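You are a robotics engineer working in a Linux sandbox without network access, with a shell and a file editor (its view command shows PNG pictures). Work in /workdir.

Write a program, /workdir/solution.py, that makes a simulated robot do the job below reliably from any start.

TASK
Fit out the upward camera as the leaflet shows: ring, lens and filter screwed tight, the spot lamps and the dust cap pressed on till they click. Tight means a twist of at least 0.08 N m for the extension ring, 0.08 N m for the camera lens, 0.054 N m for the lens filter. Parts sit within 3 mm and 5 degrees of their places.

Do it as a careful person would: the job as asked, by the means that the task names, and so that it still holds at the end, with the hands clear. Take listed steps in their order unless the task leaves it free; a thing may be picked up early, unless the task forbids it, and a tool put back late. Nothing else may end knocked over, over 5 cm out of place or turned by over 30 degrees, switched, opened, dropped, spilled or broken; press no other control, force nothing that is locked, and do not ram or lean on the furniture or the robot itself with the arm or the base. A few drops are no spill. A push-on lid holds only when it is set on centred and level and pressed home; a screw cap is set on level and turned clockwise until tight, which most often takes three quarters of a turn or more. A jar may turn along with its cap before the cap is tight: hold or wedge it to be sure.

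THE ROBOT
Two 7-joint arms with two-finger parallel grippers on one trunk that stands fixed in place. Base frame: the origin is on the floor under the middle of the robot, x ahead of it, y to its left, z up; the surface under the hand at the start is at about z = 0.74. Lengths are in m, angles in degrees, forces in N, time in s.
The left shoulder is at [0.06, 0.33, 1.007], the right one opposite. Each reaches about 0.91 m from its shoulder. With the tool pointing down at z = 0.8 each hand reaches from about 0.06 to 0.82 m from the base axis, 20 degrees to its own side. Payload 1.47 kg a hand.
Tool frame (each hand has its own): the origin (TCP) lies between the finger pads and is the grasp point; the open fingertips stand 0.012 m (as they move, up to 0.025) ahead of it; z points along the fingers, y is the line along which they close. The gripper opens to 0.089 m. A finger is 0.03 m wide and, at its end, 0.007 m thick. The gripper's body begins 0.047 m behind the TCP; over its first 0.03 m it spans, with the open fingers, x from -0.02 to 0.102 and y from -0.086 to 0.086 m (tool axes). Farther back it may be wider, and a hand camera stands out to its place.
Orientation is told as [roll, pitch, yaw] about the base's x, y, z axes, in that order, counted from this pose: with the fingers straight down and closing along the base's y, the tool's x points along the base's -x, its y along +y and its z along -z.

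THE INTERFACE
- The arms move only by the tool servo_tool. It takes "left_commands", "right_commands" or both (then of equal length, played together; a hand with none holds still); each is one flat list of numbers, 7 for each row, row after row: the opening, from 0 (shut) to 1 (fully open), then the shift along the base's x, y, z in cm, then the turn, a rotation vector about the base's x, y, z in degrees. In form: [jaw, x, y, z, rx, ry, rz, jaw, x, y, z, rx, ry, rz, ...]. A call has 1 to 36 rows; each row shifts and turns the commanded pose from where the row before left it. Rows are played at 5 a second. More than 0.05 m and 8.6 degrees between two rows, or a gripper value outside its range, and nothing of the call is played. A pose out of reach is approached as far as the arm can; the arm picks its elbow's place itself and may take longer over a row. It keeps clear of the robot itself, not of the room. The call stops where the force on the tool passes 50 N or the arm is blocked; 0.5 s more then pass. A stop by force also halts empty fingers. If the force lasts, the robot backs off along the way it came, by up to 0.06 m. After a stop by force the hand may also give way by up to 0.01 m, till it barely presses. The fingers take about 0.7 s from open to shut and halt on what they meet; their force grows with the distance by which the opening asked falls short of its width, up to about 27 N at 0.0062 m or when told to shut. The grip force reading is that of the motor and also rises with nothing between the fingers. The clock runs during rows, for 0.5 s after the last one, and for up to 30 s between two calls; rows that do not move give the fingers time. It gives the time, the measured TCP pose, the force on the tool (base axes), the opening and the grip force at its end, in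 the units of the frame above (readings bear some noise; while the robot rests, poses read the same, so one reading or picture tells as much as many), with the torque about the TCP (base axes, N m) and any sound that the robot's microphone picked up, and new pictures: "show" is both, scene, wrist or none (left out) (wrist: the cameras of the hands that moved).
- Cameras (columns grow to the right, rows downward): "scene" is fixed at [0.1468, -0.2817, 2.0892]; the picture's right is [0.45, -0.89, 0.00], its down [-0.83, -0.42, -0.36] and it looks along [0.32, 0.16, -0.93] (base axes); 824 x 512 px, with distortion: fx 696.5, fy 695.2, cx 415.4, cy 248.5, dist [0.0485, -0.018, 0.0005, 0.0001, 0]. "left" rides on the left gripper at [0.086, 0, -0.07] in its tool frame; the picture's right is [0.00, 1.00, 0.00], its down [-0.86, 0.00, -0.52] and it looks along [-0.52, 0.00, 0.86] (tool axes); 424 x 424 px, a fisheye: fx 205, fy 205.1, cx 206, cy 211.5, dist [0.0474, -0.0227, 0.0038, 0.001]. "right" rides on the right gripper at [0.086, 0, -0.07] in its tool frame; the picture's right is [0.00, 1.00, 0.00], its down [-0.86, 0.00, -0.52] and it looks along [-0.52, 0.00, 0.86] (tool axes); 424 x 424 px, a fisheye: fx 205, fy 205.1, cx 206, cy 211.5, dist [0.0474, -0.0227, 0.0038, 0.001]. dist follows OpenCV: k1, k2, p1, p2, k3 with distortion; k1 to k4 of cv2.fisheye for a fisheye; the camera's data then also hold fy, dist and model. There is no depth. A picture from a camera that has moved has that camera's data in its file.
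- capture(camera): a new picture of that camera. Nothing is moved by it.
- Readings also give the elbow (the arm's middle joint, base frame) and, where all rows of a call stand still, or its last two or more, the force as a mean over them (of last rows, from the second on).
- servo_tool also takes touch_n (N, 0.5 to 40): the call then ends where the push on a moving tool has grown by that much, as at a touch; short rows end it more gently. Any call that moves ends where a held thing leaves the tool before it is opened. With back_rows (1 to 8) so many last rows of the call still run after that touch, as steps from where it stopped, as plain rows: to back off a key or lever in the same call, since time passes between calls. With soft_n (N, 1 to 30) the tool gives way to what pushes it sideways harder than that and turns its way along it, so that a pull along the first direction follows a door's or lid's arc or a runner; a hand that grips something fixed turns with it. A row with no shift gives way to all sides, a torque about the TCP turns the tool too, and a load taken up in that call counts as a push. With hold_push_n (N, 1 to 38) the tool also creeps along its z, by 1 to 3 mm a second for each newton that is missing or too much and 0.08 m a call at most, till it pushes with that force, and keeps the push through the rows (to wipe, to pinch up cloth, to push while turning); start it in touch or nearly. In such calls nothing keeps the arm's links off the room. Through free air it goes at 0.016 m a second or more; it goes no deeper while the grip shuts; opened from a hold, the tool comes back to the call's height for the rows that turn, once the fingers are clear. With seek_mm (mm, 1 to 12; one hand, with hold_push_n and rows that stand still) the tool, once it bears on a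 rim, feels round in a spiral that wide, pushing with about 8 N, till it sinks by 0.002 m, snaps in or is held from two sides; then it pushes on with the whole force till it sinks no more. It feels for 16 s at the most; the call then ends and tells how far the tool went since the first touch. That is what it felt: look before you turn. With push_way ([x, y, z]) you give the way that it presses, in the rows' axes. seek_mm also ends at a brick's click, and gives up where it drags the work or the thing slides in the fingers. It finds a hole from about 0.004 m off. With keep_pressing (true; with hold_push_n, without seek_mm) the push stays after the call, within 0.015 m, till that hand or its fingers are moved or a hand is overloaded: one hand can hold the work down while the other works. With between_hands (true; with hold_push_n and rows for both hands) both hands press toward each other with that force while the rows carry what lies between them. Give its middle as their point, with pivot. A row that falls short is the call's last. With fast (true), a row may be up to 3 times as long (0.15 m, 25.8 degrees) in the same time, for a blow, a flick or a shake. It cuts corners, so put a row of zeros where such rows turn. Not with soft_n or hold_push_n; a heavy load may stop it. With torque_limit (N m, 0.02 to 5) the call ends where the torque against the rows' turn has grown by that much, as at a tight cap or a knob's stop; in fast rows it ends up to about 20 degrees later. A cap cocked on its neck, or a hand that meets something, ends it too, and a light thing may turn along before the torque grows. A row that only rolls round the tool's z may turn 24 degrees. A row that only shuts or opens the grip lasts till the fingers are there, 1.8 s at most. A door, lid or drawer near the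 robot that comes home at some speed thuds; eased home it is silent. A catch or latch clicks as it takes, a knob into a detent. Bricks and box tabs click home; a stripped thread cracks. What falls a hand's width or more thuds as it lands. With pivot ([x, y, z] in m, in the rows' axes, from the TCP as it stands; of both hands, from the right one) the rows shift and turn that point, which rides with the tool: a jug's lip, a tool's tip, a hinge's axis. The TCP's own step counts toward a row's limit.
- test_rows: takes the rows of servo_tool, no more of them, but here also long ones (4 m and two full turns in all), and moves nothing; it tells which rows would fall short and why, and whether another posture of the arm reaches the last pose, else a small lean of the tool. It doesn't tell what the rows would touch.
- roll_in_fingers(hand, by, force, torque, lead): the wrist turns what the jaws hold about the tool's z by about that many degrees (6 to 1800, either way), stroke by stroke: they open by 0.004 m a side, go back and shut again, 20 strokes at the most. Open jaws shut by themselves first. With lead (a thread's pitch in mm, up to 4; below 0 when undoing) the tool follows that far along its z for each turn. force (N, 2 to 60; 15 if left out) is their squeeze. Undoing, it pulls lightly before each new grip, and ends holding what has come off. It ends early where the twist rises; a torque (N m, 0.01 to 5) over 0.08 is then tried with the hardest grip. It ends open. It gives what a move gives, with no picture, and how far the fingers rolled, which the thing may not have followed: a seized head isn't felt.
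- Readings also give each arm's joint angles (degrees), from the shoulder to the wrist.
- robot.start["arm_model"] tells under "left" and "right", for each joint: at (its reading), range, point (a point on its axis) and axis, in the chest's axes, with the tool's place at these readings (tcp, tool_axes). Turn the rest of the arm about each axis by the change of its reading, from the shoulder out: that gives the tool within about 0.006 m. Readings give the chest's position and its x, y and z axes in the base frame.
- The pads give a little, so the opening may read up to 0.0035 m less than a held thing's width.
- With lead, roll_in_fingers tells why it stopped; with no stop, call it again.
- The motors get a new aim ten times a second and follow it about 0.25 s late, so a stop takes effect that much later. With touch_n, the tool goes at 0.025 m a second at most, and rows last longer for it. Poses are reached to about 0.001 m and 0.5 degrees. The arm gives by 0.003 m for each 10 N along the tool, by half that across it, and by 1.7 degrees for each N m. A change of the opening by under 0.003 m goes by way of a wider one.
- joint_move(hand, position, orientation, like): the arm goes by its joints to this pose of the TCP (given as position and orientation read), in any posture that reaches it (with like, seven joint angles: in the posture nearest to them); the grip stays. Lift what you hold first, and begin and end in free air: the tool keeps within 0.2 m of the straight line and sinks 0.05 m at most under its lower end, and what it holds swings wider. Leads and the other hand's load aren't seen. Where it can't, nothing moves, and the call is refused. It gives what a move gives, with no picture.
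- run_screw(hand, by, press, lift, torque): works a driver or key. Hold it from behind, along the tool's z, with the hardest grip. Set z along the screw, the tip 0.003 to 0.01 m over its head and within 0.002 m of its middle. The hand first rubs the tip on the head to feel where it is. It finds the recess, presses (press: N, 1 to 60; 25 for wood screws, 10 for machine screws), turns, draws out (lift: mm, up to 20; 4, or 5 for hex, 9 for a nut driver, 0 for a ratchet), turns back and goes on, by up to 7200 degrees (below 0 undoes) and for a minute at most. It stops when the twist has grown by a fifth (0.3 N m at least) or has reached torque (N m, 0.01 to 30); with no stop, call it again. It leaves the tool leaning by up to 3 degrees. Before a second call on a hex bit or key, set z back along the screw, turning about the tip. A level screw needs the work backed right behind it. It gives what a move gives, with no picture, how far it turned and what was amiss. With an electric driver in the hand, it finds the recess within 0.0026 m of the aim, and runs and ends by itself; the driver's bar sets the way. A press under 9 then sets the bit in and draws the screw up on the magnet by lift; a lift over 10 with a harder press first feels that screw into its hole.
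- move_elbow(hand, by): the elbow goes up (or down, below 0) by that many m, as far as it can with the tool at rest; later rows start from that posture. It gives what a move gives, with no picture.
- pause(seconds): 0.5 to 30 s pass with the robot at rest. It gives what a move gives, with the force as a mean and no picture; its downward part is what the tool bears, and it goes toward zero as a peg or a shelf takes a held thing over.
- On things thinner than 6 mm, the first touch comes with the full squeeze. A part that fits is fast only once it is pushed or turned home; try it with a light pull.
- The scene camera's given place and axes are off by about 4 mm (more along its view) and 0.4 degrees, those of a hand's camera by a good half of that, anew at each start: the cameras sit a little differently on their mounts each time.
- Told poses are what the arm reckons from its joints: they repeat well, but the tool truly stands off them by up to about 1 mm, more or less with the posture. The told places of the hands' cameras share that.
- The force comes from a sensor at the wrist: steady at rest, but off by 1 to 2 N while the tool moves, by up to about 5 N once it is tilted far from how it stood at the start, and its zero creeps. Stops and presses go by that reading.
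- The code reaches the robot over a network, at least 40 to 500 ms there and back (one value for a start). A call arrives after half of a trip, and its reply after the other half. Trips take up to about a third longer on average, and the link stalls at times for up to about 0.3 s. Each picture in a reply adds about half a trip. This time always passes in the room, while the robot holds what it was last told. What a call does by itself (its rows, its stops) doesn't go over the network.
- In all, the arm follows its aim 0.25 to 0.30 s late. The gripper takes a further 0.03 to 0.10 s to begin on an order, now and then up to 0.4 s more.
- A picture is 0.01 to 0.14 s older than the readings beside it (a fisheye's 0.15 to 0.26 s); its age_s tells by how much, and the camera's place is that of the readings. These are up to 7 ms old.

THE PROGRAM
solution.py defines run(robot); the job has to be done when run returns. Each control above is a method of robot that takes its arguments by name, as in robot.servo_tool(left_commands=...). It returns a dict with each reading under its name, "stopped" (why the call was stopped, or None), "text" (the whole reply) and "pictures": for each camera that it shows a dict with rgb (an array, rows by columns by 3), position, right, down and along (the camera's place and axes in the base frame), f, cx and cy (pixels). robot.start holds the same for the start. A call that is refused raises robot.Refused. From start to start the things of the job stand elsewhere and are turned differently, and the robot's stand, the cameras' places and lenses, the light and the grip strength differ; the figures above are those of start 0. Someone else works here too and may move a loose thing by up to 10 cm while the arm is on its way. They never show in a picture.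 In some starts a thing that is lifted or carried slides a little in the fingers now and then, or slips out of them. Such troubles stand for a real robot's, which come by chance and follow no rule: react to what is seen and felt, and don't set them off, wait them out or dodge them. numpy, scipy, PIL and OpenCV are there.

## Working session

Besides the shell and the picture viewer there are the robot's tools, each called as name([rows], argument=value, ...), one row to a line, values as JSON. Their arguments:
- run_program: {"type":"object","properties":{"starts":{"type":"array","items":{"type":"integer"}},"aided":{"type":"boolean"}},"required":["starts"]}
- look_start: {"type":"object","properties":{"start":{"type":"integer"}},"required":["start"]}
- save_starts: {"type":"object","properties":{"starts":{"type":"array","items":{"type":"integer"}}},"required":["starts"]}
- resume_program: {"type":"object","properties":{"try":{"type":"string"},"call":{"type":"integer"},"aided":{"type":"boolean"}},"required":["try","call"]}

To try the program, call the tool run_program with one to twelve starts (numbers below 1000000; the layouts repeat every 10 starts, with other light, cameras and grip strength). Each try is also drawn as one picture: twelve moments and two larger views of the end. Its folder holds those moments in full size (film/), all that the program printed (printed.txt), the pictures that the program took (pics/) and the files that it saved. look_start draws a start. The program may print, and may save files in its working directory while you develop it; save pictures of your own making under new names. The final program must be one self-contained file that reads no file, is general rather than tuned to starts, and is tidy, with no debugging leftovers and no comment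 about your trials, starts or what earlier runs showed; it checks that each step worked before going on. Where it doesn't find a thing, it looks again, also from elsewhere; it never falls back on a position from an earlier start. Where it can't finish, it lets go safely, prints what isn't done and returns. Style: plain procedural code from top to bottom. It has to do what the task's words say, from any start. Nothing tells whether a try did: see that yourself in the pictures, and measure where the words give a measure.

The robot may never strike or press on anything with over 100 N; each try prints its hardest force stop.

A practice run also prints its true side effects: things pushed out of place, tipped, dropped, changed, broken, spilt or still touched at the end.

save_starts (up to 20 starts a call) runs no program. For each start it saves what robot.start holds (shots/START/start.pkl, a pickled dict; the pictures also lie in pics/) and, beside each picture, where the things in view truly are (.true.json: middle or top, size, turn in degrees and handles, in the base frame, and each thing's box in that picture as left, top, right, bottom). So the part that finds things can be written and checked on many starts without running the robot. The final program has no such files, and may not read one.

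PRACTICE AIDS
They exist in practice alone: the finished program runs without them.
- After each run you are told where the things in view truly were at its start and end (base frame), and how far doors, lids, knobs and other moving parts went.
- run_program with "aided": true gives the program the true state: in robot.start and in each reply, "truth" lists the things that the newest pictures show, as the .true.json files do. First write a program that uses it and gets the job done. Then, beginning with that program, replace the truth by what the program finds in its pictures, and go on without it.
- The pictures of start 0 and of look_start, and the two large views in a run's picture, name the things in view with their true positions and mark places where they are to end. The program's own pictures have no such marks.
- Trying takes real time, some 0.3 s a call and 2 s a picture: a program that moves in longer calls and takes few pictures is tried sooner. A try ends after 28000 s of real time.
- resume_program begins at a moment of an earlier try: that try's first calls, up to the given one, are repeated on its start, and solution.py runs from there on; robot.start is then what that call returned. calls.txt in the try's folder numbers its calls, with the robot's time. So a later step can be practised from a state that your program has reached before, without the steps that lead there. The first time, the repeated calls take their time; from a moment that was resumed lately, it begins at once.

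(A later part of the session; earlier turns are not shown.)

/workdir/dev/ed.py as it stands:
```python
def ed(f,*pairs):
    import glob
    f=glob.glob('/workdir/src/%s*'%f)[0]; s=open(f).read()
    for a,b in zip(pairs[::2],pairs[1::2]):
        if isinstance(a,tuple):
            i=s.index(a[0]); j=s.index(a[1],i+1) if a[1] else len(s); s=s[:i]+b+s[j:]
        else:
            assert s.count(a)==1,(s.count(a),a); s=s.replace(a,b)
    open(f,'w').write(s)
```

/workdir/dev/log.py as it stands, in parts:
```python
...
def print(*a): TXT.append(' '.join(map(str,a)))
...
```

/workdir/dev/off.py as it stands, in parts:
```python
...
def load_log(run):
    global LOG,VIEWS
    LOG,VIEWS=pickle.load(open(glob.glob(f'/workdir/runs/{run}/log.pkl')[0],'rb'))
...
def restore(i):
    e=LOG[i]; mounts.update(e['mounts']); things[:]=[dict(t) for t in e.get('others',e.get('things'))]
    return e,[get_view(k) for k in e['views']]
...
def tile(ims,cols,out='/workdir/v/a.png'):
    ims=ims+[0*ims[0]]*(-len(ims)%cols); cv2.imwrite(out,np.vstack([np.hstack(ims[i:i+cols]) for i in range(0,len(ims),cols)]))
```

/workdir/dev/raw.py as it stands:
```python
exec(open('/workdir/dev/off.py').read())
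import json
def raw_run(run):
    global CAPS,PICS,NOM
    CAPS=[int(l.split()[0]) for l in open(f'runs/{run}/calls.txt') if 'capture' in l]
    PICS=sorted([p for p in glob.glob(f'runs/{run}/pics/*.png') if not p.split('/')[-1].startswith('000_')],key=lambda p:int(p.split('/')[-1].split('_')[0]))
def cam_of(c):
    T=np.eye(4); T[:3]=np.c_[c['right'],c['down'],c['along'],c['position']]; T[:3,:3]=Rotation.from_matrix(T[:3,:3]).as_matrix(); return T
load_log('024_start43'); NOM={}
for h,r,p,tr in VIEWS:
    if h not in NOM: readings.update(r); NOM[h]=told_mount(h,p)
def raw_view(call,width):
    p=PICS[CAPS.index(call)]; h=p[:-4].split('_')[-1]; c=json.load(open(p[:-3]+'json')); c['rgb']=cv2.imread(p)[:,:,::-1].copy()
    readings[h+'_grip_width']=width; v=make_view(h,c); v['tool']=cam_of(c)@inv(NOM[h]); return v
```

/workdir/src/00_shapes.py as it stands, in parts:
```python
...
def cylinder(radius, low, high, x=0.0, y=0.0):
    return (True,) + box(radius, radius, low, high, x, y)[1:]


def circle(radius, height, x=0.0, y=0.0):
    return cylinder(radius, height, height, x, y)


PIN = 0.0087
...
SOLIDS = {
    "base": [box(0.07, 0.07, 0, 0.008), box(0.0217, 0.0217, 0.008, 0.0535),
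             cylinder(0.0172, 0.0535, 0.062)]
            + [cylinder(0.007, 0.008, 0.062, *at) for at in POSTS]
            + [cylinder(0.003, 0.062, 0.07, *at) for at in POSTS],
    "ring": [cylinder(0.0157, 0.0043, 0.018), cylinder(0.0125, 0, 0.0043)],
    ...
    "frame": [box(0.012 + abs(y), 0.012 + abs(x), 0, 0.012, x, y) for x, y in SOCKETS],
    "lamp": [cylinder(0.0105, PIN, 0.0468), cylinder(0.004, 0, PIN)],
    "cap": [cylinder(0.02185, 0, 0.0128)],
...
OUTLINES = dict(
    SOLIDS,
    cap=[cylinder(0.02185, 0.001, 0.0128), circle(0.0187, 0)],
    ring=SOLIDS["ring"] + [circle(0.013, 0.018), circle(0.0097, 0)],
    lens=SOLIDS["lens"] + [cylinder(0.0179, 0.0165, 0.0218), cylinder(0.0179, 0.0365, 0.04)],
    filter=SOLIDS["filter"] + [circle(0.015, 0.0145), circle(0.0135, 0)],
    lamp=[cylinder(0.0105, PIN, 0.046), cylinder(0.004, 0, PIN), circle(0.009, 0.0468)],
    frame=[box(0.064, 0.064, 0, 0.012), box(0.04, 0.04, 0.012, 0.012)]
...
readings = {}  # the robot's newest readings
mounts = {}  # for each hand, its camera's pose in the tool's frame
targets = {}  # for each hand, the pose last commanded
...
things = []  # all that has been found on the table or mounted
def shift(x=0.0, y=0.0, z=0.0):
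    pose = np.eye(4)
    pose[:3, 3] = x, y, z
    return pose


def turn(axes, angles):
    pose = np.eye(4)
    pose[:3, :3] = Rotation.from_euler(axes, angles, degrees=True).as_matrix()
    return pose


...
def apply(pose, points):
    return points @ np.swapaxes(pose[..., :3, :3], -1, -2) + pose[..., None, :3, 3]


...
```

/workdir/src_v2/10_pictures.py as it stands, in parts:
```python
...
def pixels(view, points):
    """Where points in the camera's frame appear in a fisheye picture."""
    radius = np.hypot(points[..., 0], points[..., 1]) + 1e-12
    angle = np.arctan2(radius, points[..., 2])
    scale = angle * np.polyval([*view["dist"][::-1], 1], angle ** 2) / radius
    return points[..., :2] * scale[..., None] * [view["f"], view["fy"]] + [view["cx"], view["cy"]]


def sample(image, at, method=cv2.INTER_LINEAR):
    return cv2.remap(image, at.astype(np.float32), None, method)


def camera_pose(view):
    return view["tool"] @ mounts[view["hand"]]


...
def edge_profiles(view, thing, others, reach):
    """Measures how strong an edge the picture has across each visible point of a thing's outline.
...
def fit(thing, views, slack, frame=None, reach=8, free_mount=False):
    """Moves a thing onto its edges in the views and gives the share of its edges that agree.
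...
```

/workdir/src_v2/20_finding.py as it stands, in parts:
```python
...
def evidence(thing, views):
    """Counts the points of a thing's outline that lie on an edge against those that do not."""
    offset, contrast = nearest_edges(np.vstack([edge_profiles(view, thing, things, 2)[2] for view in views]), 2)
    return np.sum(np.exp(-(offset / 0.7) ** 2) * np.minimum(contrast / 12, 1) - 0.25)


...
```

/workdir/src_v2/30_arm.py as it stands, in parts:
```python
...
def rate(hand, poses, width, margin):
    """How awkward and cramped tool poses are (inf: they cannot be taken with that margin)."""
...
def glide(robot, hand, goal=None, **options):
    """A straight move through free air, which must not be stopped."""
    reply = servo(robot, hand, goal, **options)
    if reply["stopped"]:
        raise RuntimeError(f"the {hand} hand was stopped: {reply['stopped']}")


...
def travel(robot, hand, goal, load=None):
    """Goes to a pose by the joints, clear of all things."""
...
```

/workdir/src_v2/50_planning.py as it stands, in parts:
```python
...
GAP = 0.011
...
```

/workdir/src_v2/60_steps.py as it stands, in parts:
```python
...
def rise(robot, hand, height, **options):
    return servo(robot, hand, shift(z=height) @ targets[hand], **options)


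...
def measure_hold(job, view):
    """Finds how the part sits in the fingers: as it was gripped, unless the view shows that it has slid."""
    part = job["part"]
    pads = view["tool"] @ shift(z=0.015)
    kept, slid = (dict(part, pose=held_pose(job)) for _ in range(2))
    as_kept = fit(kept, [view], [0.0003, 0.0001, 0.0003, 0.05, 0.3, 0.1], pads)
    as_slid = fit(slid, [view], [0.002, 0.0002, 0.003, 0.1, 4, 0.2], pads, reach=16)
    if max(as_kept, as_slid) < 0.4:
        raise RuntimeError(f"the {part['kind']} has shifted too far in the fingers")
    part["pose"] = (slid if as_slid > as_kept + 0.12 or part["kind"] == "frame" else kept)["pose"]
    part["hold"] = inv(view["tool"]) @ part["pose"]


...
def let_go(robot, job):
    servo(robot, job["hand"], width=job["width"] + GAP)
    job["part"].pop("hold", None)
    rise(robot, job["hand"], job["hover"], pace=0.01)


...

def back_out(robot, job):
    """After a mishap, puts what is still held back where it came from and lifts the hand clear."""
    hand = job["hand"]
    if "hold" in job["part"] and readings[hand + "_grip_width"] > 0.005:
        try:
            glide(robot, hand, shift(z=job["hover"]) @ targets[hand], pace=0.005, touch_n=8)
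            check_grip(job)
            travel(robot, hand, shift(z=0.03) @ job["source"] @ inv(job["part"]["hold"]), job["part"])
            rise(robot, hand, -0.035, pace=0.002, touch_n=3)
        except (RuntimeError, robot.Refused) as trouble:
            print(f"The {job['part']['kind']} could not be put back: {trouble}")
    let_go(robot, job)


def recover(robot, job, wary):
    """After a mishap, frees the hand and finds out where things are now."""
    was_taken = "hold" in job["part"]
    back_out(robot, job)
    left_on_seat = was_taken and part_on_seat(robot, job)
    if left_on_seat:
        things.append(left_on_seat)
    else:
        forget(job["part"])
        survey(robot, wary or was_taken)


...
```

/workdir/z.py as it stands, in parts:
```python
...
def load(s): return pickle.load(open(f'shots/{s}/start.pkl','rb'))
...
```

View /tmp/v.png

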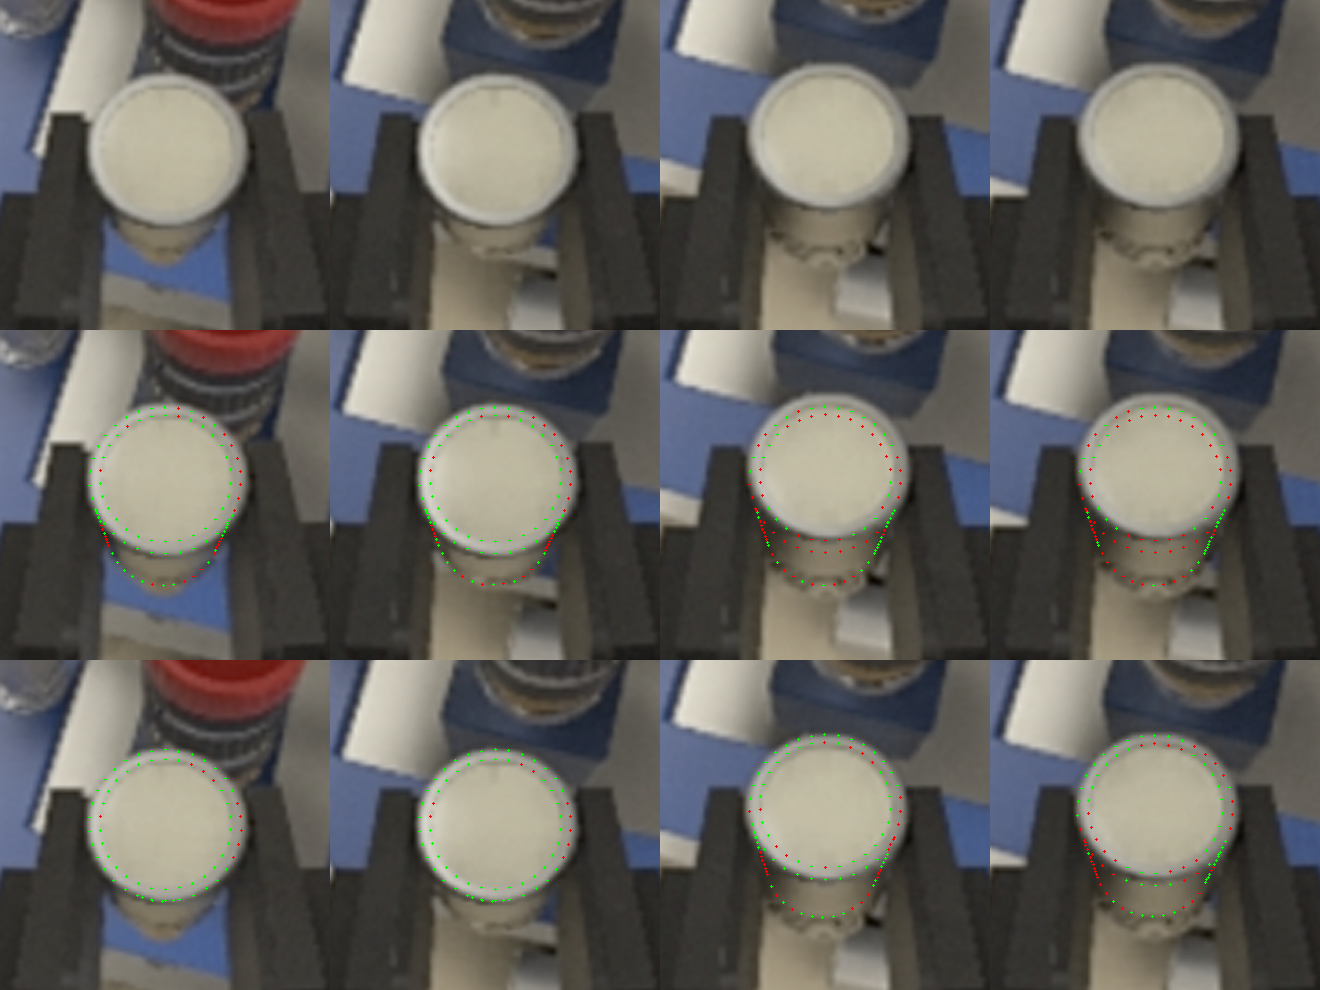

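```bash
cd /workdir && nproc && cat > dev/u2.py <<'E'
exec(open('dev/off.py').read())
D=[]
for run in sorted(glob.glob('runs/0[23]*/log.pkl')):
    run=run.split('/')[1]
    if run<'024': continue
    load_log(run); prev=-9
    for i,e in enumerate(LOG):
        if e['what']=='fit' and len(e['a'])>1 and e['a'][0][0]>.001:
            first=i-prev>3; prev=i
            if not first: continue
            e,vs=restore(i); g=inv(e['thing']['pose'])@vs[0]['tool']; lean=round(np.degrees(np.arctan2(g[0,2],-g[2,2]))/5)*5
            v=vs[0]; v.pop('smooth')
            D.append(dict(run=run,i=i,lean=lean,ends=abs(g[2,1])>.5,thing=e['thing'],view=v,mounts=dict(mounts),things=things[:]))
pickle.dump(D,open('/tmp/held.pkl','wb'))
import collections
print(collections.Counter((d['thing']['kind'],d['lean'],d['ends']) for d in D))
E
python dev/u2.py
cat > dev/u3.py <<'E'
exec(open('dev/off.py').read())
from multiprocessing import Pool
cv2.setNumThreads(1)
D=pickle.load(open('/tmp/held.pkl','rb'))
def one(k):
    d=D[k]; mounts.update(d['mounts']); things[:]=d['things']; v=dict(d['view']); v['smooth']=cv2.GaussianBlur(v["rgb"].astype(np.float32), (0, 0), 0.6)
    pads=v['tool']@shift(z=.015); kept=dict(d['thing']); slid=dict(kept)
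    a=fit(kept,[v],[0.0003, 0.0001, 0.0003, 0.05, 0.3, 0.1],pads); b=fit(slid,[v],[0.002, 0.0002, 0.003, 0.1, 4, 0.2],pads,reach=16)
    m=inv(pads)@slid['pose']@inv(d['thing']['pose'])@pads; f=inv(d['thing']['pose'])@slid['pose']
    return a,b,evidence(kept,[v]),evidence(slid,[v]),m[0,3]*1e3,m[2,3]*1e3,Rotation.from_matrix(m[:3,:3]).as_rotvec(degrees=True)[1],f[0,3]*1e3,f[2,3]*1e3
R=np.array(Pool(4).map(one,range(len(D))))
for d,r in zip(D,R):
    if d['thing']['kind']!='frame' and (r[1]>r[0]+.08 or r[3]>r[2]+8): print(d['run'],d['i'],d['thing']['kind'],d['lean'],'q %.2f %.2f ev %.0f %.0f pad dx %.1f dz %.1f rot %.1f foot %.1f %.1f'%tuple(r))
E
OMP_NUM_THREADS=1 python dev/u3.py
```

```text
2
Counter({('lamp', 0, np.False_): 39, ('frame', 30, np.False_): 17, ('lamp', -45, np.False_): 17, ('lamp', 10, np.False_): 16, ('ring', 0, np.False_): 14, ('lens', 0, np.False_): 14, ('filter', 0, np.False_): 13, ('cap', 0, np.False_): 12, ('ring', 10, np.False_): 6, ('frame', 0, np.False_): 6, ('lamp', 20, np.False_): 4, ('cap', 10, np.False_): 4, ('lamp', 55, np.False_): 4, ('lamp', 40, np.False_): 3, ('ring', 55, np.False_): 3, ('filter', 55, np.False_): 3, ('cap', -125, np.False_): 3, ('cap', 55, np.False_): 3, ('lens', 20, np.False_): 2, ('filter', 20, np.False_): 2, ('lamp', 100, np.False_): 2, ('lens', -45, np.False_): 2, ('filter', -125, np.False_): 2, ('cap', -115, np.False_): 2, ('lamp', -55, np.False_): 2, ('lamp', -90, np.False_): 2, ('filter', 10, np.False_): 1, ('lamp', 30, np.False_): 1, ('ring', -115, np.False_): 1, ('lens', 80, np.False_): 1, ('filter', -115, np.False_): 1, ('cap', 65, np.False_): 1, ('ring', 20, np.False_): 1, ('ring', 145, np.False_): 1, ('ring', -35, np.False_): 1, ('lens', 65, np.False_): 1, ('cap', -35, np.False_): 1, ('lamp', -175, np.True_):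 1, ('lamp', 90, np.False_): 1, ('ring', 30, np.False_): 1, ('frame', 10, np.False_): 1, ('lamp', -100, np.False_): 1})
024_start41 43 lamp 0 q 0.57 0.71 ev 17 25 pad dx 1.6 dz -1.3 rot 0.1 foot 1.6 1.3
024_start41 52 lamp 10 q 0.53 0.60 ev 12 21 pad dx 0.4 dz -1.2 rot 0.4 foot 0.5 1.2
024_start41 61 lamp 10 q 0.59 0.75 ev 8 17 pad dx 1.3 dz -2.0 rot -0.7 foot 0.5 2.3
024_start41 79 cap 10 q 0.79 0.89 ev 34 35 pad dx -0.6 dz 0.5 rot -0.6 foot -0.7 -0.5
024_start43 79 cap 0 q 0.71 0.80 ev 29 37 pad dx -0.9 dz 1.8 rot -1.3 foot -1.2 -1.8
024_start44 16 lens 0 q 0.79 0.85 ev 67 88 pad dx -0.4 dz 0.1 rot 0.2 foot -0.3 -0.1
024_start44 25 filter 0 q 0.64 0.79 ev 30 40 pad dx 0.6 dz -1.6 rot 1.1 foot 0.9 1.6
024_start44 43 lamp 0 q 0.63 0.64 ev 13 21 pad dx 2.8 dz -1.7 rot -1.6 foot 1.8 1.7
024_start44 61 lamp 10 q 0.47 0.64 ev 10 22 pad dx 1.0 dz -1.8 rot 1.1 foot 1.3 1.9
024_start44 70 lamp 10 q 0.51 0.60 ev 10 17 pad dx 2.2 dz -1.3 rot 1.0 foot 2.6 1.7
024_start45 25 filter 0 q 0.60 0.77 ev 25 44 pad dx -0.6 dz 0.3 rot 2.9 foot 0.2 -0.3
024_start45 59 lamp 0 q 0.59 0.70 ev 16 26 pad dx 1.4 dz -1.5 rot -2.2 foot 0.1 1.5
024_start45 77 lamp -45 q 0.70 0.78 ev 19 22 pad dx 0.1 dz 0.6 rot -1.9 foot -1.4 -0.1
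024_start46 29 filter 0 q 0.73 0.79 ev 35 43 pad dx -0.4 dz -0.8 rot 1.9 foot 0.1 0.8
024_start46 56 lamp 0 q 0.61 0.65 ev 11 22 pad dx 1.3 dz -1.2 rot 1.4 foot 2.1 1.2
024_start46 65 lamp 10 q 0.71 0.76 ev 21 33 pad dx 0.2 dz 0.8 rot 1.9 foot 1.5 -0.8
024_start46 74 lamp 100 q 0.32 0.43 ev -4 8 pad dx 1.0 dz 2.4 rot 2.9 foot 3.5 1.6
024_start46 81 lamp 55 q 0.71 0.87 ev 25 30 pad dx 0.5 dz 2.6 rot 9.0 foot 7.3 0.6
024_start47 61 lamp 0 q 0.70 0.82 ev 24 36 pad dx -0.2 dz -0.2 rot 1.5 foot 0.7 0.2
024_start48 25 filter 0 q 0.73 0.81 ev 34 46 pad dx 0.7 dz -1.5 rot 2.3 foot 1.3 1.5
024_start48 52 lamp 0 q 0.64 0.77 ev 15 32 pad dx 1.1 dz -1.5 rot 1.4 foot 1.9 1.5
024_start48 61 lamp 0 q 0.72 0.84 ev 24 34 pad dx 0.5 dz -0.6 rot 1.7 foot 1.5 0.6
024_start49 16 lens 0 q 0.82 0.86 ev 71 84 pad dx 0.1 dz -0.5 rot -0.2 foot 0.0 0.5
024_start49 25 filter 0 q 0.76 0.80 ev 37 50 pad dx 0.5 dz -1.1 rot 1.6 foot 1.0 1.1
024_start49 50 lamp 0 q 0.42 0.59 ev 4 13 pad dx 1.7 dz -1.7 rot 1.5 foot 2.7 1.7
024_start49 59 lamp 0 q 0.57 0.66 ev 12 20 pad dx 1.6 dz -2.7 rot -2.4 foot 0.2 2.8
024_start49 68 lamp 0 q 0.66 0.76 ev 20 31 pad dx 0.5 dz 0.0 rot 2.0 foot 1.6 -0.0
024_start49 77 lamp 0 q 0.80 0.90 ev 35 43 pad dx -0.7 dz -0.5 rot 0.8 foot -0.3 0.5
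024_start51 52 lamp 10 q 0.60 0.66 ev 13 22 pad dx 1.2 dz -1.0 rot 0.8 foot 1.5 1.1
024_start51 61 lamp 10 q 0.54 0.71 ev 8 23 pad dx 1.7 dz -2.1 rot 0.8 foot 1.8 2.3
024_start53 52 lamp 10 q 0.60 0.70 ev 19 27 pad dx 0.3 dz -0.7 rot 1.2 foot 0.9 0.7
026_start40 7 ring 10 q 0.69 0.77 ev 36 36 pad dx -0.5 dz 1.1 rot 1.0 foot -0.0 -1.2
026_start42 16 lens 0 q 0.78 0.80 ev 62 72 pad dx 0.4 dz -0.4 rot -0.3 foot 0.3 0.4
026_start42 59 lamp 0 q 0.59 0.69 ev 12 25 pad dx 1.8 dz -1.6 rot 0.6 foot 2.1 1.6
026_start42 68 lamp 0 q 0.78 0.84 ev 26 37 pad dx 0.1 dz 0.5 rot 1.9 foot 1.2 -0.4
026_start42 77 lamp 10 q 0.28 0.52 ev -6 15 pad dx 2.2 dz 2.4 rot 0.5 foot 2.9 -2.0
026_start42 86 lamp 30 q 0.60 0.68 ev 15 23 pad dx 0.6 dz -1.6 rot -1.1 foot -1.0 1.7
028_start60 47 lens -45 q 0.28 0.68 ev -12 51 pad dx 0.5 dz 1.5 rot -5.3 foot -3.6 -1.1
028_start60 82 filter 0 q 0.73 0.78 ev 38 47 pad dx -0.3 dz 0.2 rot 2.0 foot 0.3 -0.2
028_start60 100 lamp 0 q 0.56 0.64 ev 13 21 pad dx 0.6 dz 0.7 rot 0.4 foot 0.8 -0.7
028_start60 141 cap -125 q 0.53 0.79 ev 15 32 pad dx -3.0 dz 3.9 rot -0.1 foot -1.4 4.7
028_start60 150 cap 55 q 0.53 0.79 ev 8 23 pad dx -1.1 dz -2.1 rot 1.1 foot -2.0 0.2
028_start62 25 ring 10 q 0.32 0.41 ev -5 4 pad dx 0.0 dz -2.1 rot 0.9 foot -0.1 2.1
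028_start63 40 filter -125 q 0.79 0.85 ev 44 53 pad dx -1.6 dz 0.1 rot 3.2 foot 0.5 1.3
028_start63 47 filter 55 q 0.71 0.91 ev 26 50 pad dx -2.2 dz 1.9 rot -0.1 foot 0.2 -2.9
028_start63 54 filter 0 q 0.67 0.87 ev 27 56 pad dx -1.5 dz 1.4 rot 3.5 foot -0.5 -1.4
028_start63 81 lamp 10 q 0.23 0.65 ev -6 21 pad dx 1.0 dz 6.3 rot -1.5 foot 1.1 -5.9
028_start63 90 lamp -45 q 0.58 0.71 ev 14 17 pad dx 0.8 dz 1.2 rot 0.8 foot 0.1 -1.5
028_start63 148 cap -115 q 0.67 0.87 ev 25 48 pad dx -2.2 dz 1.4 rot 4.6 foot -0.8 3.0
028_start63 157 cap 65 q 0.76 0.94 ev 29 41 pad dx -0.9 dz -2.3 rot 4.6 foot -0.9 -0.3
028_start63 175 cap 55 q 0.77 0.85 ev 19 27 pad dx -1.2 dz -1.0 rot 1.5 foot -1.0 -0.5
028_start64 94 lamp 10 q 0.58 0.66 ev 9 18 pad dx 0.5 dz -0.4 rot 1.5 foot 1.3 0.3
028_start64 103 lamp 10 q 0.63 0.77 ev 16 25 pad dx 1.8 dz -2.7 rot 0.5 foot 1.6 2.9
028_start65 23 ring 20 q 0.60 0.71 ev 18 29 pad dx -3.0 dz 1.4 rot -1.3 foot -2.9 -2.2
028_start65 45 ring 10 q 0.55 0.62 ev 14 28 pad dx -3.5 dz -0.3 rot 7.3 foot -1.1 -0.7
028_start65 68 ring 145 q 0.59 0.72 ev 26 39 pad dx -1.2 dz 0.8 rot 1.8 foot 1.4 0.1
028_start66 95 lamp 0 q 0.58 0.69 ev 17 21 pad dx 0.5 dz -2.6 rot -1.5 foot -0.4 2.6
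028_start66 113 lamp 100 q 0.70 0.68 ev 14 24 pad dx -1.5 dz 1.5 rot -0.0 foot 1.7 -1.2
031_start70 55 lamp -45 q 0.67 0.78 ev 19 23 pad dx -0.4 dz -1.1 rot -0.4 foot 0.3 1.2
031_start70 64 lamp -55 q 0.69 0.73 ev 18 29 pad dx 3.2 dz -1.9 rot 0.6 foot 3.7 -1.6
031_start70 87 lamp -45 q 0.69 0.78 ev 22 25 pad dx 0.1 dz -1.2 rot 0.5 foot 1.2 0.7
031_start71 47 lamp -45 q 0.68 0.72 ev 13 22 pad dx -1.5 dz 1.3 rot 0.2 foot -1.9 0.2
031_start71 82 lamp -55 q 0.55 0.73 ev 10 24 pad dx 1.8 dz 0.1 rot 1.6 foot 1.8 -1.7
031_start72 73 lamp -45 q 0.37 0.62 ev -1 21 pad dx 0.1 dz 3.4 rot -2.6 foot -3.7 -2.0
031_start74 68 lamp 10 q 0.50 0.57 ev 3 17 pad dx 1.2 dz 0.7 rot -0.2 foot 1.2 -0.5
031_start77 66 lamp 0 q 0.48 0.65 ev 9 24 pad dx 0.6 dz -2.1 rot -2.0 foot -0.5 2.1
031_start77 75 lamp 0 q 0.43 0.53 ev 1 14 pad dx 2.0 dz -2.3 rot -2.7 foot 0.4 2.3
031_start77 100 lamp -90 q 0.63 0.72 ev 22 28 pad dx -0.2 dz -1.1 rot 2.1 foot 2.2 0.1
031_start78 14 lamp 55 q 0.56 0.66 ev 14 27 pad dx 0.8 dz 0.5 rot 2.6 foot 2.3 0.8
031_start78 21 lamp -90 q 0.60 0.69 ev 21 29 pad dx 0.0 dz -1.1 rot 1.9 foot 2.1 -0.2
031_start78 79 lamp 55 q 0.74 0.79 ev 24 34 pad dx -0.4 dz 2.1 rot 3.3 foot 3.3 -1.0
```

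```bash
cd /workdir && cat > dev/u4.py <<'E'
exec(open('dev/off.py').read())
D=[d for d in pickle.load(open('/tmp/held.pkl','rb')) if d['thing']['kind']=='lamp' and not d['ends']]
ims=[]
for lean,n in ((-45,4),(-55,2),(0,3),(-90,1)):
  for d in [d for d in D if d['lean']==lean][:n]:
    mounts.update(d['mounts']); v=d['view']; S=8000
    y,z=np.meshgrid(np.arange(-.016,.016,1/S),np.arange(.056,-.008,-1/S)); P=np.stack([0*y,y,z],-1)
    at=pixels(v,apply(inv(camera_pose(v))@d['thing']['pose'],P)); im=sample(v['rgb'],at,cv2.INTER_CUBIC)[:,:,::-1]; im=(255*(im/255)**.6).astype(np.uint8).copy()
    for yy in (-.011,.011):
        for zz in np.arange(0,.0469,.002): cv2.circle(im,(int((yy+.016)*S),int((.056-zz)*S)),1,(0,255,0),-1)
    for zz in (0,PIN,.0468):
        for yy in np.arange(-.016,.016,.002): cv2.circle(im,(int((yy+.016)*S),int((.056-zz)*S)),1,(0,0,255),-1)
    cv2.putText(im,str(lean),(3,16),0,.6,(255,0,255),2); ims.append(im)
tile(ims,5,'/tmp/v.png')
E
python dev/u4.py
```

```text
(no output)
```

View /tmp/v.png

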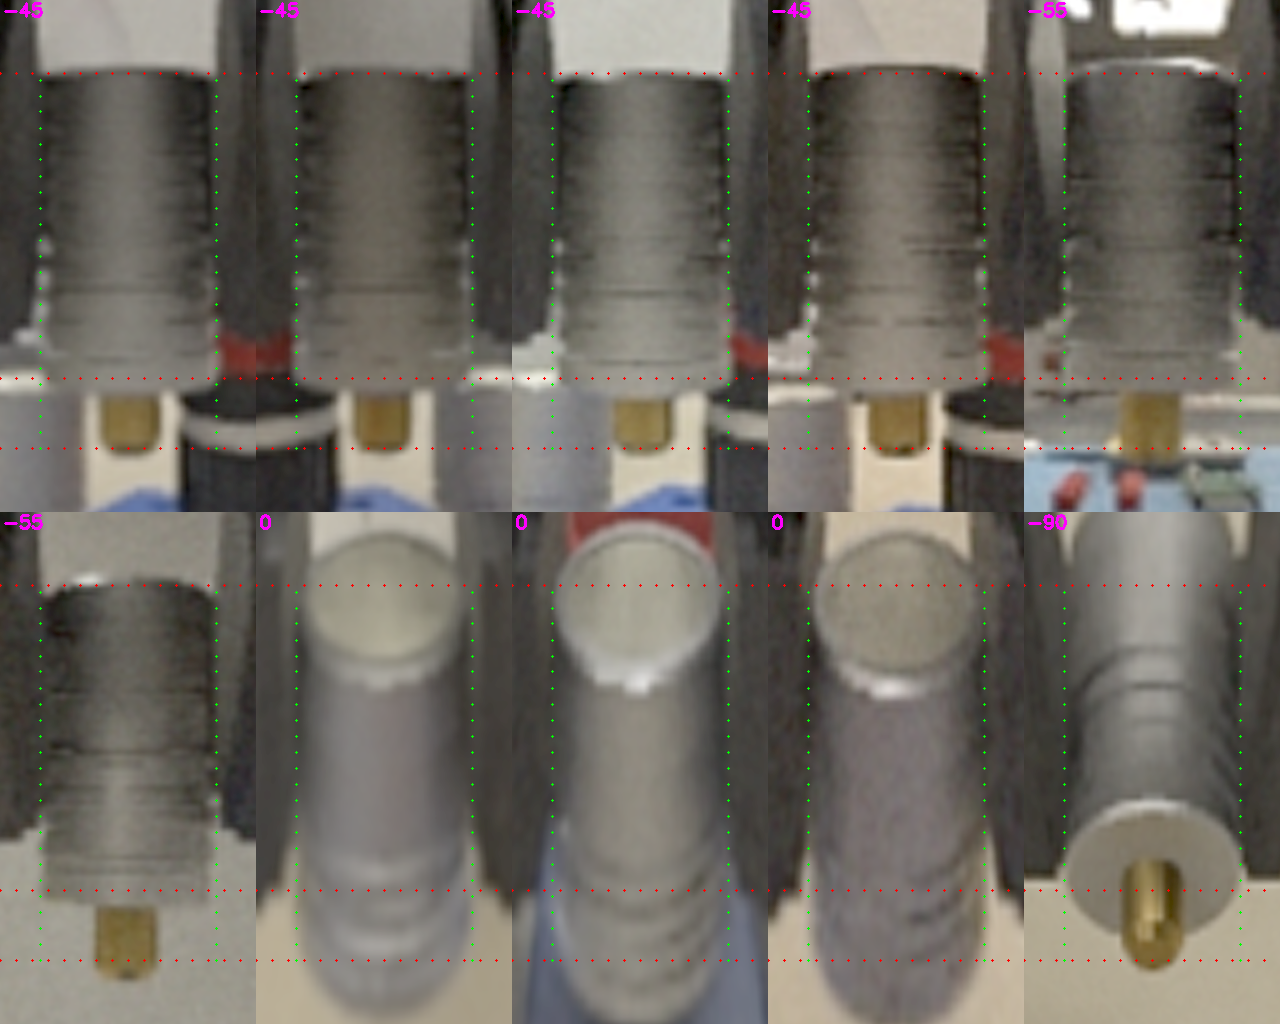

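```bash
cd /workdir && cat > dev/u5.py <<'E'
exec(open('dev/off.py').read())
import collections
cv2.setNumThreads(1)
D=[d for d in pickle.load(open('/tmp/held.pkl','rb')) if d['thing']['kind']=='lamp' and not d['ends']]
for d in D: d['view']['smooth']=cv2.GaussianBlur(d['view']["rgb"].astype(np.float32), (0, 0), 0.6)
def model(p): OUTLINES['lamp']=[cylinder(p[0],p[1],p[2]),cylinder(p[3],p[4],PIN),circle(p[5],p[6])]; SOLIDS['lamp']=[cylinder(p[0],PIN,p[2]),cylinder(.004,0,PIN)]
def group(l): return -45 if -60<l<0 else 0 if 0<=l<25 else 35 if 25<=l<45 else 55 if 45<=l<70 else 90 if l>0 else -90
def score(p):
    model(p); S=collections.defaultdict(list)
    for d in D:
        mounts.update(d['mounts']); things[:]=[]; v=d['view']
        P,n,st=edge_profiles(v,d['thing'],[],3); g=np.sqrt(np.minimum(st/30,1))
        best=max(g[np.arange(len(g)),np.round(12+4*n@[a,b]).astype(int)].mean() for a in (-1,-.5,0,.5,1) for b in (-1.5,-1,-.5,0,.5,1,1.5))
        S[group(d['lean'])].append(best)
    return sum(np.mean(v)*len(v)**.5 for v in S.values()),{k:round(float(np.mean(v)),3) for k,v in S.items()}
p=np.array([.0105,PIN,.046,.004,0,.009,.0468]); print(score(p))
for p in (p,np.array([.011,.009,.0445,.0038,.0003,.0095,.046])):
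  best=score(p)[0]
  for step in (.0004,.0002,.0001):
    for _ in range(3):
        for i in range(7):
            for s in (step,-step):
                q=p.copy(); q[i]+=s; r=score(q)[0]
                if r>best: best,p=r,q
  print(p*1000,score(p),flush=True)
E
OMP_NUM_THREADS=1 python dev/u5.py
```

```text
(np.float32(12.137295), {0: 0.594, -45: 0.616, 90: 0.588, 55: 0.775, 35: 0.606, -90: 0.642})
[10.2  8.4 46.8  3.8 -0.4 10.1 46.8] (np.float32(12.719105), {0: 0.638, -45: 0.623, 90: 0.599, 55: 0.808, 35: 0.678, -90: 0.633})
[11.4  9.2 45.7  2.   0.7 10.1 46.2] (np.float32(12.882597), {0: 0.636, -45: 0.687, 90: 0.588, 55: 0.716, 35: 0.607, -90: 0.773})
```

```bash
cd /workdir && cat > dev/u6.py <<'E'
exec(open('dev/off.py').read())
import collections
from multiprocessing import Pool
cv2.setNumThreads(1)
D=[d for d in pickle.load(open('/tmp/held.pkl','rb')) if d['thing']['kind']=='lamp' and not d['ends']]
for d in D: d['view']['smooth']=cv2.GaussianBlur(d['view']["rgb"].astype(np.float32), (0, 0), 0.6)
def model(p):
    p=np.array(p)/1000; OUTLINES['lamp']=[cylinder(p[0],p[1],p[2]),cylinder(p[3],p[4],PIN)]+[circle(r,z) for r,z in zip(p[5::2],p[6::2])]; SOLIDS['lamp']=[cylinder(min(p[0],.0105),PIN,.0468 if p[2]==.046 and p[0]==.0105 else p[2]),cylinder(.004,0,PIN)]
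def group(l): return -45 if -60<l<0 else 0 if 0<=l<25 else 35 if 25<=l<45 else 55 if 45<=l<70 else 90
def test(p):
    model(p); S=collections.defaultdict(list)
    for d in D:
        mounts.update(d['mounts']); things[:]=d['things']; v=d['view']; pads=v['tool']@shift(z=.015); kept=dict(d['thing']); slid=dict(kept)
        a=fit(kept,[v],[0.0003, 0.0001, 0.0003, 0.05, 0.3, 0.1],pads); b=fit(slid,[v],[0.002, 0.0002, 0.003, 0.1, 4, 0.2],pads,reach=16)
        f=inv(d['thing']['pose'])@slid['pose']; S[group(d['lean'])].append([a,b,f[0,3]*1e3,f[2,3]*1e3])
    return str(p)+'\n   '+' | '.join('%d: q %.2f %.2f x %.1f±%.1f z %.1f'%(l,*np.median(v,0)[:3],np.std(v,0)[2],np.median(v,0)[3]) for l,v in sorted(S.items()))
M=eval(sys.argv[1])
for r in Pool(2).imap(test,M): print(r,flush=True)
E
OMP_NUM_THREADS=1 python dev/u6.py "[(10.5,8.7,46,4,0,9,46.8),(11,9,44.8,3.8,0,9.5,46),(11,9,45,3.8,0,9,46.5),(10.8,9,45.5,3.8,0,9,46.5),(11,9,45,3.8,0,10,46),(11,9,45,3.8,0,10,46,9,46),(11,9,45.5,3.8,0,9.3,46.5),(11,9.5,45.2,3.8,0.3,9.2,46.2)]"
```

```text
(10.5, 8.7, 46, 4, 0, 9, 46.8)
   -45: q 0.69 0.73 x 0.1±1.7 z 0.1 | 0: q 0.63 0.66 x 0.9±0.8 z 1.1 | 35: q 0.67 0.72 x -0.2±1.2 z 1.1 | 55: q 0.70 0.77 x 2.8±2.2 z 0.7 | 90: q 0.63 0.69 x 1.9±1.0 z -0.3
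(11, 9, 44.8, 3.8, 0, 9.5, 46)
   -45: q 0.57 0.64 x 1.8±1.3 z 0.6 | 0: q 0.61 0.66 x 0.7±0.9 z 1.2 | 35: q 0.54 0.68 x -0.7±1.2 z -1.2 | 55: q 0.63 0.73 x 3.3±3.2 z -2.0 | 90: q 0.64 0.73 x 0.3±2.1 z 1.0
(11, 9, 45, 3.8, 0, 9, 46.5)
   -45: q 0.60 0.65 x 0.9±1.0 z 0.4 | 0: q 0.65 0.69 x 0.6±0.9 z 0.9 | 35: q 0.69 0.73 x -0.6±0.9 z -1.1 | 55: q 0.70 0.77 x 2.9±1.7 z -1.2 | 90: q 0.69 0.72 x 0.4±2.5 z 1.0
(10.8, 9, 45.5, 3.8, 0, 9, 46.5)
   -45: q 0.67 0.74 x 0.7±1.3 z 0.3 | 0: q 0.65 0.68 x 0.9±0.9 z 1.1 | 35: q 0.74 0.75 x -0.4±0.8 z -0.1 | 55: q 0.71 0.80 x 2.6±1.7 z -0.4 | 90: q 0.76 0.77 x 0.8±1.7 z 0.5
(11, 9, 45, 3.8, 0, 10, 46)
   -45: q 0.60 0.67 x 1.4±1.4 z 0.5 | 0: q 0.65 0.70 x 0.7±1.0 z 0.8 | 35: q 0.60 0.61 x -0.8±0.8 z 0.2 | 55: q 0.59 0.74 x 2.9±3.2 z -0.8 | 90: q 0.69 0.73 x 0.2±2.2 z 1.3
(11, 9, 45, 3.8, 0, 10, 46, 9, 46)
   -45: q 0.60 0.68 x 1.1±1.7 z 0.5 | 0: q 0.61 0.66 x 0.7±0.9 z 1.3 | 35: q 0.56 0.59 x -0.7±0.8 z 0.5 | 55: q 0.61 0.62 x 1.1±2.0 z -0.4 | 90: q 0.67 0.74 x 0.3±2.1 z 0.9
(11, 9, 45.5, 3.8, 0, 9.3, 46.5)
   -45: q 0.66 0.71 x 0.4±1.4 z 0.2 | 0: q 0.61 0.66 x 0.2±1.0 z 0.5 | 35: q 0.61 0.72 x -0.5±1.2 z -1.8 | 55: q 0.61 0.75 x 3.3±3.1 z -2.1 | 90: q 0.71 0.78 x -0.2±5.4 z 1.2
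(11, 9.5, 45.2, 3.8, 0.3, 9.2, 46.2)
   -45: q 0.52 0.67 x 1.8±1.3 z 0.3 | 0: q 0.60 0.65 x 0.8±1.0 z 0.9 | 35: q 0.66 0.70 x -0.6±1.2 z -1.6 | 55: q 0.63 0.79 x 1.4±1.8 z -1.9 | 90: q 0.71 0.73 x -0.0±2.2 z 1.0
```

```bash
cd /workdir && python - <<'E'
exec(open('dev/ed.py').read())
ed('00','lamp=[cylinder(0.0105, PIN, 0.046), cylinder(0.004, 0, PIN), circle(0.009, 0.0468)],','lamp=SOLIDS["lamp"] + [circle(0.009, 0.0465)],',
 '"lamp": [cylinder(0.0105, PIN, 0.0468), cylinder(0.004, 0, PIN)],','"lamp": [cylinder(0.0105, PIN, 0.0468), cylinder(0.004, 0, PIN)],')
E
cat > /tmp/p.py <<'E'
import re
s=open('/workdir/dev/u6.py').read()
s=s.replace("SOLIDS['lamp']=[cylinder(min(p[0],.0105),PIN,.0468 if p[2]==.046 and p[0]==.0105 else p[2]),cylinder(.004,0,PIN)]","SOLIDS['lamp']=eval(sys.argv[2])")
open('/workdir/dev/u7.py','w').write(s)
E
python /tmp/p.py
OMP_NUM_THREADS=1 python dev/u7.py "[(10.8,8.7,45.5,4,0,9,46.5),(10.8,9,45.5,3.8,0,9,46.5)]" "[cylinder(0.0105, PIN, 0.0468), cylinder(0.004, 0, PIN)]"
OMP_NUM_THREADS=1 python dev/u7.py "[(10.8,8.7,45.5,3.8,0,9,46.5),(10.8,8.7,45.5,3.8,0,9,46.8)]" "[cylinder(0.0108, PIN, 0.0455), cylinder(0.0038, 0, PIN),circle(.009,p[6])]"
```

```text
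(10.8, 8.7, 45.5, 4, 0, 9, 46.5)
   -45: q 0.67 0.78 x 1.5±1.3 z 0.5 | 0: q 0.63 0.69 x 0.3±1.0 z -0.1 | 35: q 0.79 0.83 x -0.4±1.1 z -0.2 | 55: q 0.71 0.79 x 3.0±3.2 z -0.3 | 90: q 0.74 0.74 x 0.9±4.6 z 1.0
(10.8, 9, 45.5, 3.8, 0, 9, 46.5)
   -45: q 0.67 0.78 x 1.6±1.3 z 0.4 | 0: q 0.61 0.70 x 0.5±0.9 z -0.3 | 35: q 0.80 0.84 x -0.3±1.1 z -0.3 | 55: q 0.67 0.80 x 2.9±3.2 z -0.3 | 90: q 0.76 0.77 x 0.8±4.4 z 0.7
(10.8, 8.7, 45.5, 3.8, 0, 9, 46.5)
   -45: q 0.67 0.74 x 0.9±1.4 z 0.3 | 0: q 0.64 0.67 x 0.5±0.9 z 0.8 | 35: q 0.72 0.75 x -0.4±0.8 z -0.1 | 55: q 0.70 0.79 x 2.5±1.7 z -0.4 | 90: q 0.76 0.77 x 0.6±5.0 z 0.7
(10.8, 8.7, 45.5, 3.8, 0, 9, 46.8)
   -45: q 0.68 0.69 x 0.6±1.2 z 0.1 | 0: q 0.65 0.69 x 0.4±0.9 z 0.7 | 35: q 0.73 0.71 x -0.6±0.8 z -0.1 | 55: q 0.69 0.75 x 2.7±1.7 z -0.6 | 90: q 0.74 0.77 x 0.7±4.4 z 0.9
```

```bash
cd /workdir && diff -r src src_v2; grep -n "lamp" src/00_shapes.py; cmp solution.py final_v2.py && echo "solution is v2"
```

```text
diff -r src/00_shapes.py src_v2/00_shapes.py
58c58
<     lamp=SOLIDS["lamp"] + [circle(0.009, 0.0465)],
---
>     lamp=[cylinder(0.0105, PIN, 0.046), cylinder(0.004, 0, PIN), circle(0.009, 0.0468)],
1:"""Fits out the upward camera: ring, lens, filter, lamp frame, spot lamps and dust cap.
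43:    "lamp": [cylinder(0.0105, PIN, 0.0468), cylinder(0.004, 0, PIN)],
58:    lamp=SOLIDS["lamp"] + [circle(0.009, 0.0465)],
137:    return len(SOCKETS) if kind == "lamp" else 1
solution is v2
```

```bash
cd /workdir && python - <<'E'
exec(open('dev/ed.py').read())
ed('00','lamp=SOLIDS["lamp"] + [circle(0.009, 0.0465)],','lamp=SOLIDS["lamp"][:2] + [circle(0.009, 0.0468)],',
 '"lamp": [cylinder(0.0105, PIN, 0.0468), cylinder(0.004, 0, PIN)],','"lamp": [cylinder(0.0108, PIN, 0.0455), cylinder(0.0038, 0, PIN), cylinder(0.009, 0.0455, 0.0468)],')
ed('60','''    part["pose"] = (slid if as_slid > as_kept + 0.12 or part["kind"] == "frame" else kept)["pose"]
''','''    has_slid = as_slid > as_kept + 0.1 and evidence(slid, [view]) > evidence(kept, [view]) + 12
    part["pose"] = (slid if has_slid or part["kind"] == "frame" else kept)["pose"]
''',
('def back_out(','def recover('),'''def is_held(job):
    return "hold" in job["part"] and readings[job["hand"] + "_grip_width"] > 0.005


def back_out(robot, job):
    """After a mishap, sets what is still held down where it came from and lifts the hand clear."""
    part, hand, lift = job["part"], job["hand"], shift(z=job["hover"])
    if is_held(job):
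        goal = job["source"] @ inv(part["hold"])
        if np.isinf(rate(hand, goal[None], job["width"] + GAP, 0.002)[0]):
            goal = job["source"] @ job["grip"]
        try:
            glide(robot, hand, lift @ targets[hand], pace=0.005, touch_n=8)
            travel(robot, hand, lift @ goal, part)
        except (RuntimeError, robot.Refused) as trouble:
            print(f"The {part['kind']} could not be taken back: {trouble}")
    if is_held(job):
        rise(robot, hand, -job["hover"] - 0.003, pace=0.002, touch_n=3)
    let_go(robot, job)


''')
E
cat > dev/u8.py <<'E'
exec(open('dev/off.py').read())
import collections
from multiprocessing import Pool
cv2.setNumThreads(1)
D=[d for d in pickle.load(open('/tmp/held.pkl','rb')) if d['thing']['kind']!='frame' and not d['ends']]
def one(k):
    d=D[k]; mounts.update(d['mounts']); things[:]=d['things']; v=dict(d['view']); v['smooth']=cv2.GaussianBlur(v["rgb"].astype(np.float32), (0, 0), 0.6)
    pads=v['tool']@shift(z=.015); rng=np.random.default_rng(k); out=[]; true=d['thing']['pose']
    for n in range(4):
        m=shift(rng.normal()*.002,0,rng.normal()*.003)@turn('y',rng.normal()*3) if n else np.eye(4)
        p0=pads@m@inv(pads)@true; kept=dict(d['thing'],pose=p0); slid=dict(kept)
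        a=fit(kept,[v],[0.0003, 0.0001, 0.0003, 0.05, 0.3, 0.1],pads); b=fit(slid,[v],[0.002, 0.0002, 0.003, 0.1, 4, 0.2],pads,reach=16)
        out.append([a,b,evidence(kept,[v]),evidence(slid,[v]),(inv(true)@kept['pose'])[0,3]*1e3,(inv(true)@slid['pose'])[0,3]*1e3])
    return out
R=np.array(Pool(2).map(one,range(len(D))))
pickle.dump((R,[(d['run'],d['i'],d['thing']['kind'],d['lean']) for d in D]),open('/tmp/R.pkl','wb'))
E
cat > dev/u9.py <<'E'
import pickle,numpy as np
R,K=pickle.load(open('/tmp/R.pkl','rb')); lamp=np.array([k[2]=='lamp' for k in K])
for dq,de in [(.12,-99),(.12,8),(.1,12),(.05,12),(0,12),(0,16),(.1,16),(-9,-99),(9,0)]:
    s=(R[...,1]>R[...,0]+dq)&(R[...,3]>R[...,2]+de); e=np.abs(np.where(s,R[...,5],R[...,4]))
    print(dq,de,' '.join('%s: unslid >2mm %d >4mm %d of %d; slid >2mm %d >4mm %d of %d |'%(n,(e[m,0]>2).sum(),(e[m,0]>4).sum(),m.sum(),(e[m,1:]>2).sum(),(e[m,1:]>4).sum(),3*m.sum()) for n,m in (('lamp',lamp),('rest',~lamp))))
for k,r in zip(K,R[:,0]):
    if abs(r[5])>3.5: print(k,np.round(r,2))
E
OMP_NUM_THREADS=1 python dev/u8.py && python dev/u9.py && python dev/u1.py | tail -4
```

```text
0.12 -99 lamp: unslid >2mm 6 >4mm 1 of 92; slid >2mm 59 >4mm 12 of 276 | rest: unslid >2mm 2 >4mm 0 of 96; slid >2mm 23 >4mm 1 of 288 |
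0.12 8 lamp: unslid >2mm 6 >4mm 1 of 92; slid >2mm 60 >4mm 12 of 276 | rest: unslid >2mm 2 >4mm 0 of 96; slid >2mm 23 >4mm 0 of 288 |
0.1 12 lamp: unslid >2mm 5 >4mm 1 of 92; slid >2mm 58 >4mm 11 of 276 | rest: unslid >2mm 2 >4mm 0 of 96; slid >2mm 22 >4mm 0 of 288 |
0.05 12 lamp: unslid >2mm 5 >4mm 1 of 92; slid >2mm 55 >4mm 10 of 276 | rest: unslid >2mm 2 >4mm 0 of 96; slid >2mm 21 >4mm 0 of 288 |
0 12 lamp: unslid >2mm 5 >4mm 1 of 92; slid >2mm 54 >4mm 10 of 276 | rest: unslid >2mm 2 >4mm 0 of 96; slid >2mm 21 >4mm 0 of 288 |
0 16 lamp: unslid >2mm 3 >4mm 1 of 92; slid >2mm 69 >4mm 15 of 276 | rest: unslid >2mm 1 >4mm 0 of 96; slid >2mm 22 >4mm 0 of 288 |
0.1 16 lamp: unslid >2mm 3 >4mm 1 of 92; slid >2mm 70 >4mm 15 of 276 | rest: unslid >2mm 1 >4mm 0 of 96; slid >2mm 24 >4mm 0 of 288 |
-9 -99 lamp: unslid >2mm 12 >4mm 1 of 92; slid >2mm 44 >4mm 8 of 276 | rest: unslid >2mm 4 >4mm 0 of 96; slid >2mm 19 >4mm 3 of 288 |
9 0 lamp: unslid >2mm 0 >4mm 0 of 92; slid >2mm 124 >4mm 36 of 276 | rest: unslid >2mm 0 >4mm 0 of 96; slid >2mm 100 >4mm 29 of 288 |
('024_start46', 74, 'lamp', 100) [ 0.32  0.7  -2.07 31.83  0.39 14.05]
('028_start60', 47, 'lens', -45) [ 2.800e-01  6.800e-01 -1.186e+01  5.066e+01  5.000e-02 -3.580e+00]
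('031_start78', 79, 'lamp', 55) [ 0.58  0.8  17.78 29.15  0.1   3.77]
532 kept 0.78 slid 0.91 ev 32.6 28.9 [ 7.225  -0.1647 -0.4782] [ 0.0311 -8.8233 -0.0223] nominal middle [ 0.5891 -0.4135  0.8796] 0.2526695656682494
535 kept 0.74 slid 0.85 ev 31.0 28.4 [ 6.4108 -0.1036 -0.4595] [ 0.0241 -7.806  -0.0161] nominal middle [ 0.5901 -0.4164  0.8506] 8.68715602638543
551 kept 0.45 slid 0.68 ev 4.5 24.8 [ 2.1929 -0.2976 -0.5216] [ 0.0567  0.644  -0.042 ] nominal middle [ 0.5917 -0.4228  0.851 ] 9.600932753706626
554 kept 0.45 slid 0.61 ev 2.0 20.6 [ 1.9969 -0.2997  1.014 ] [ 0.0525 -0.121  -0.0399] nominal middle [ 0.5906 -0.4183  0.8495] 9.782932722302851
```

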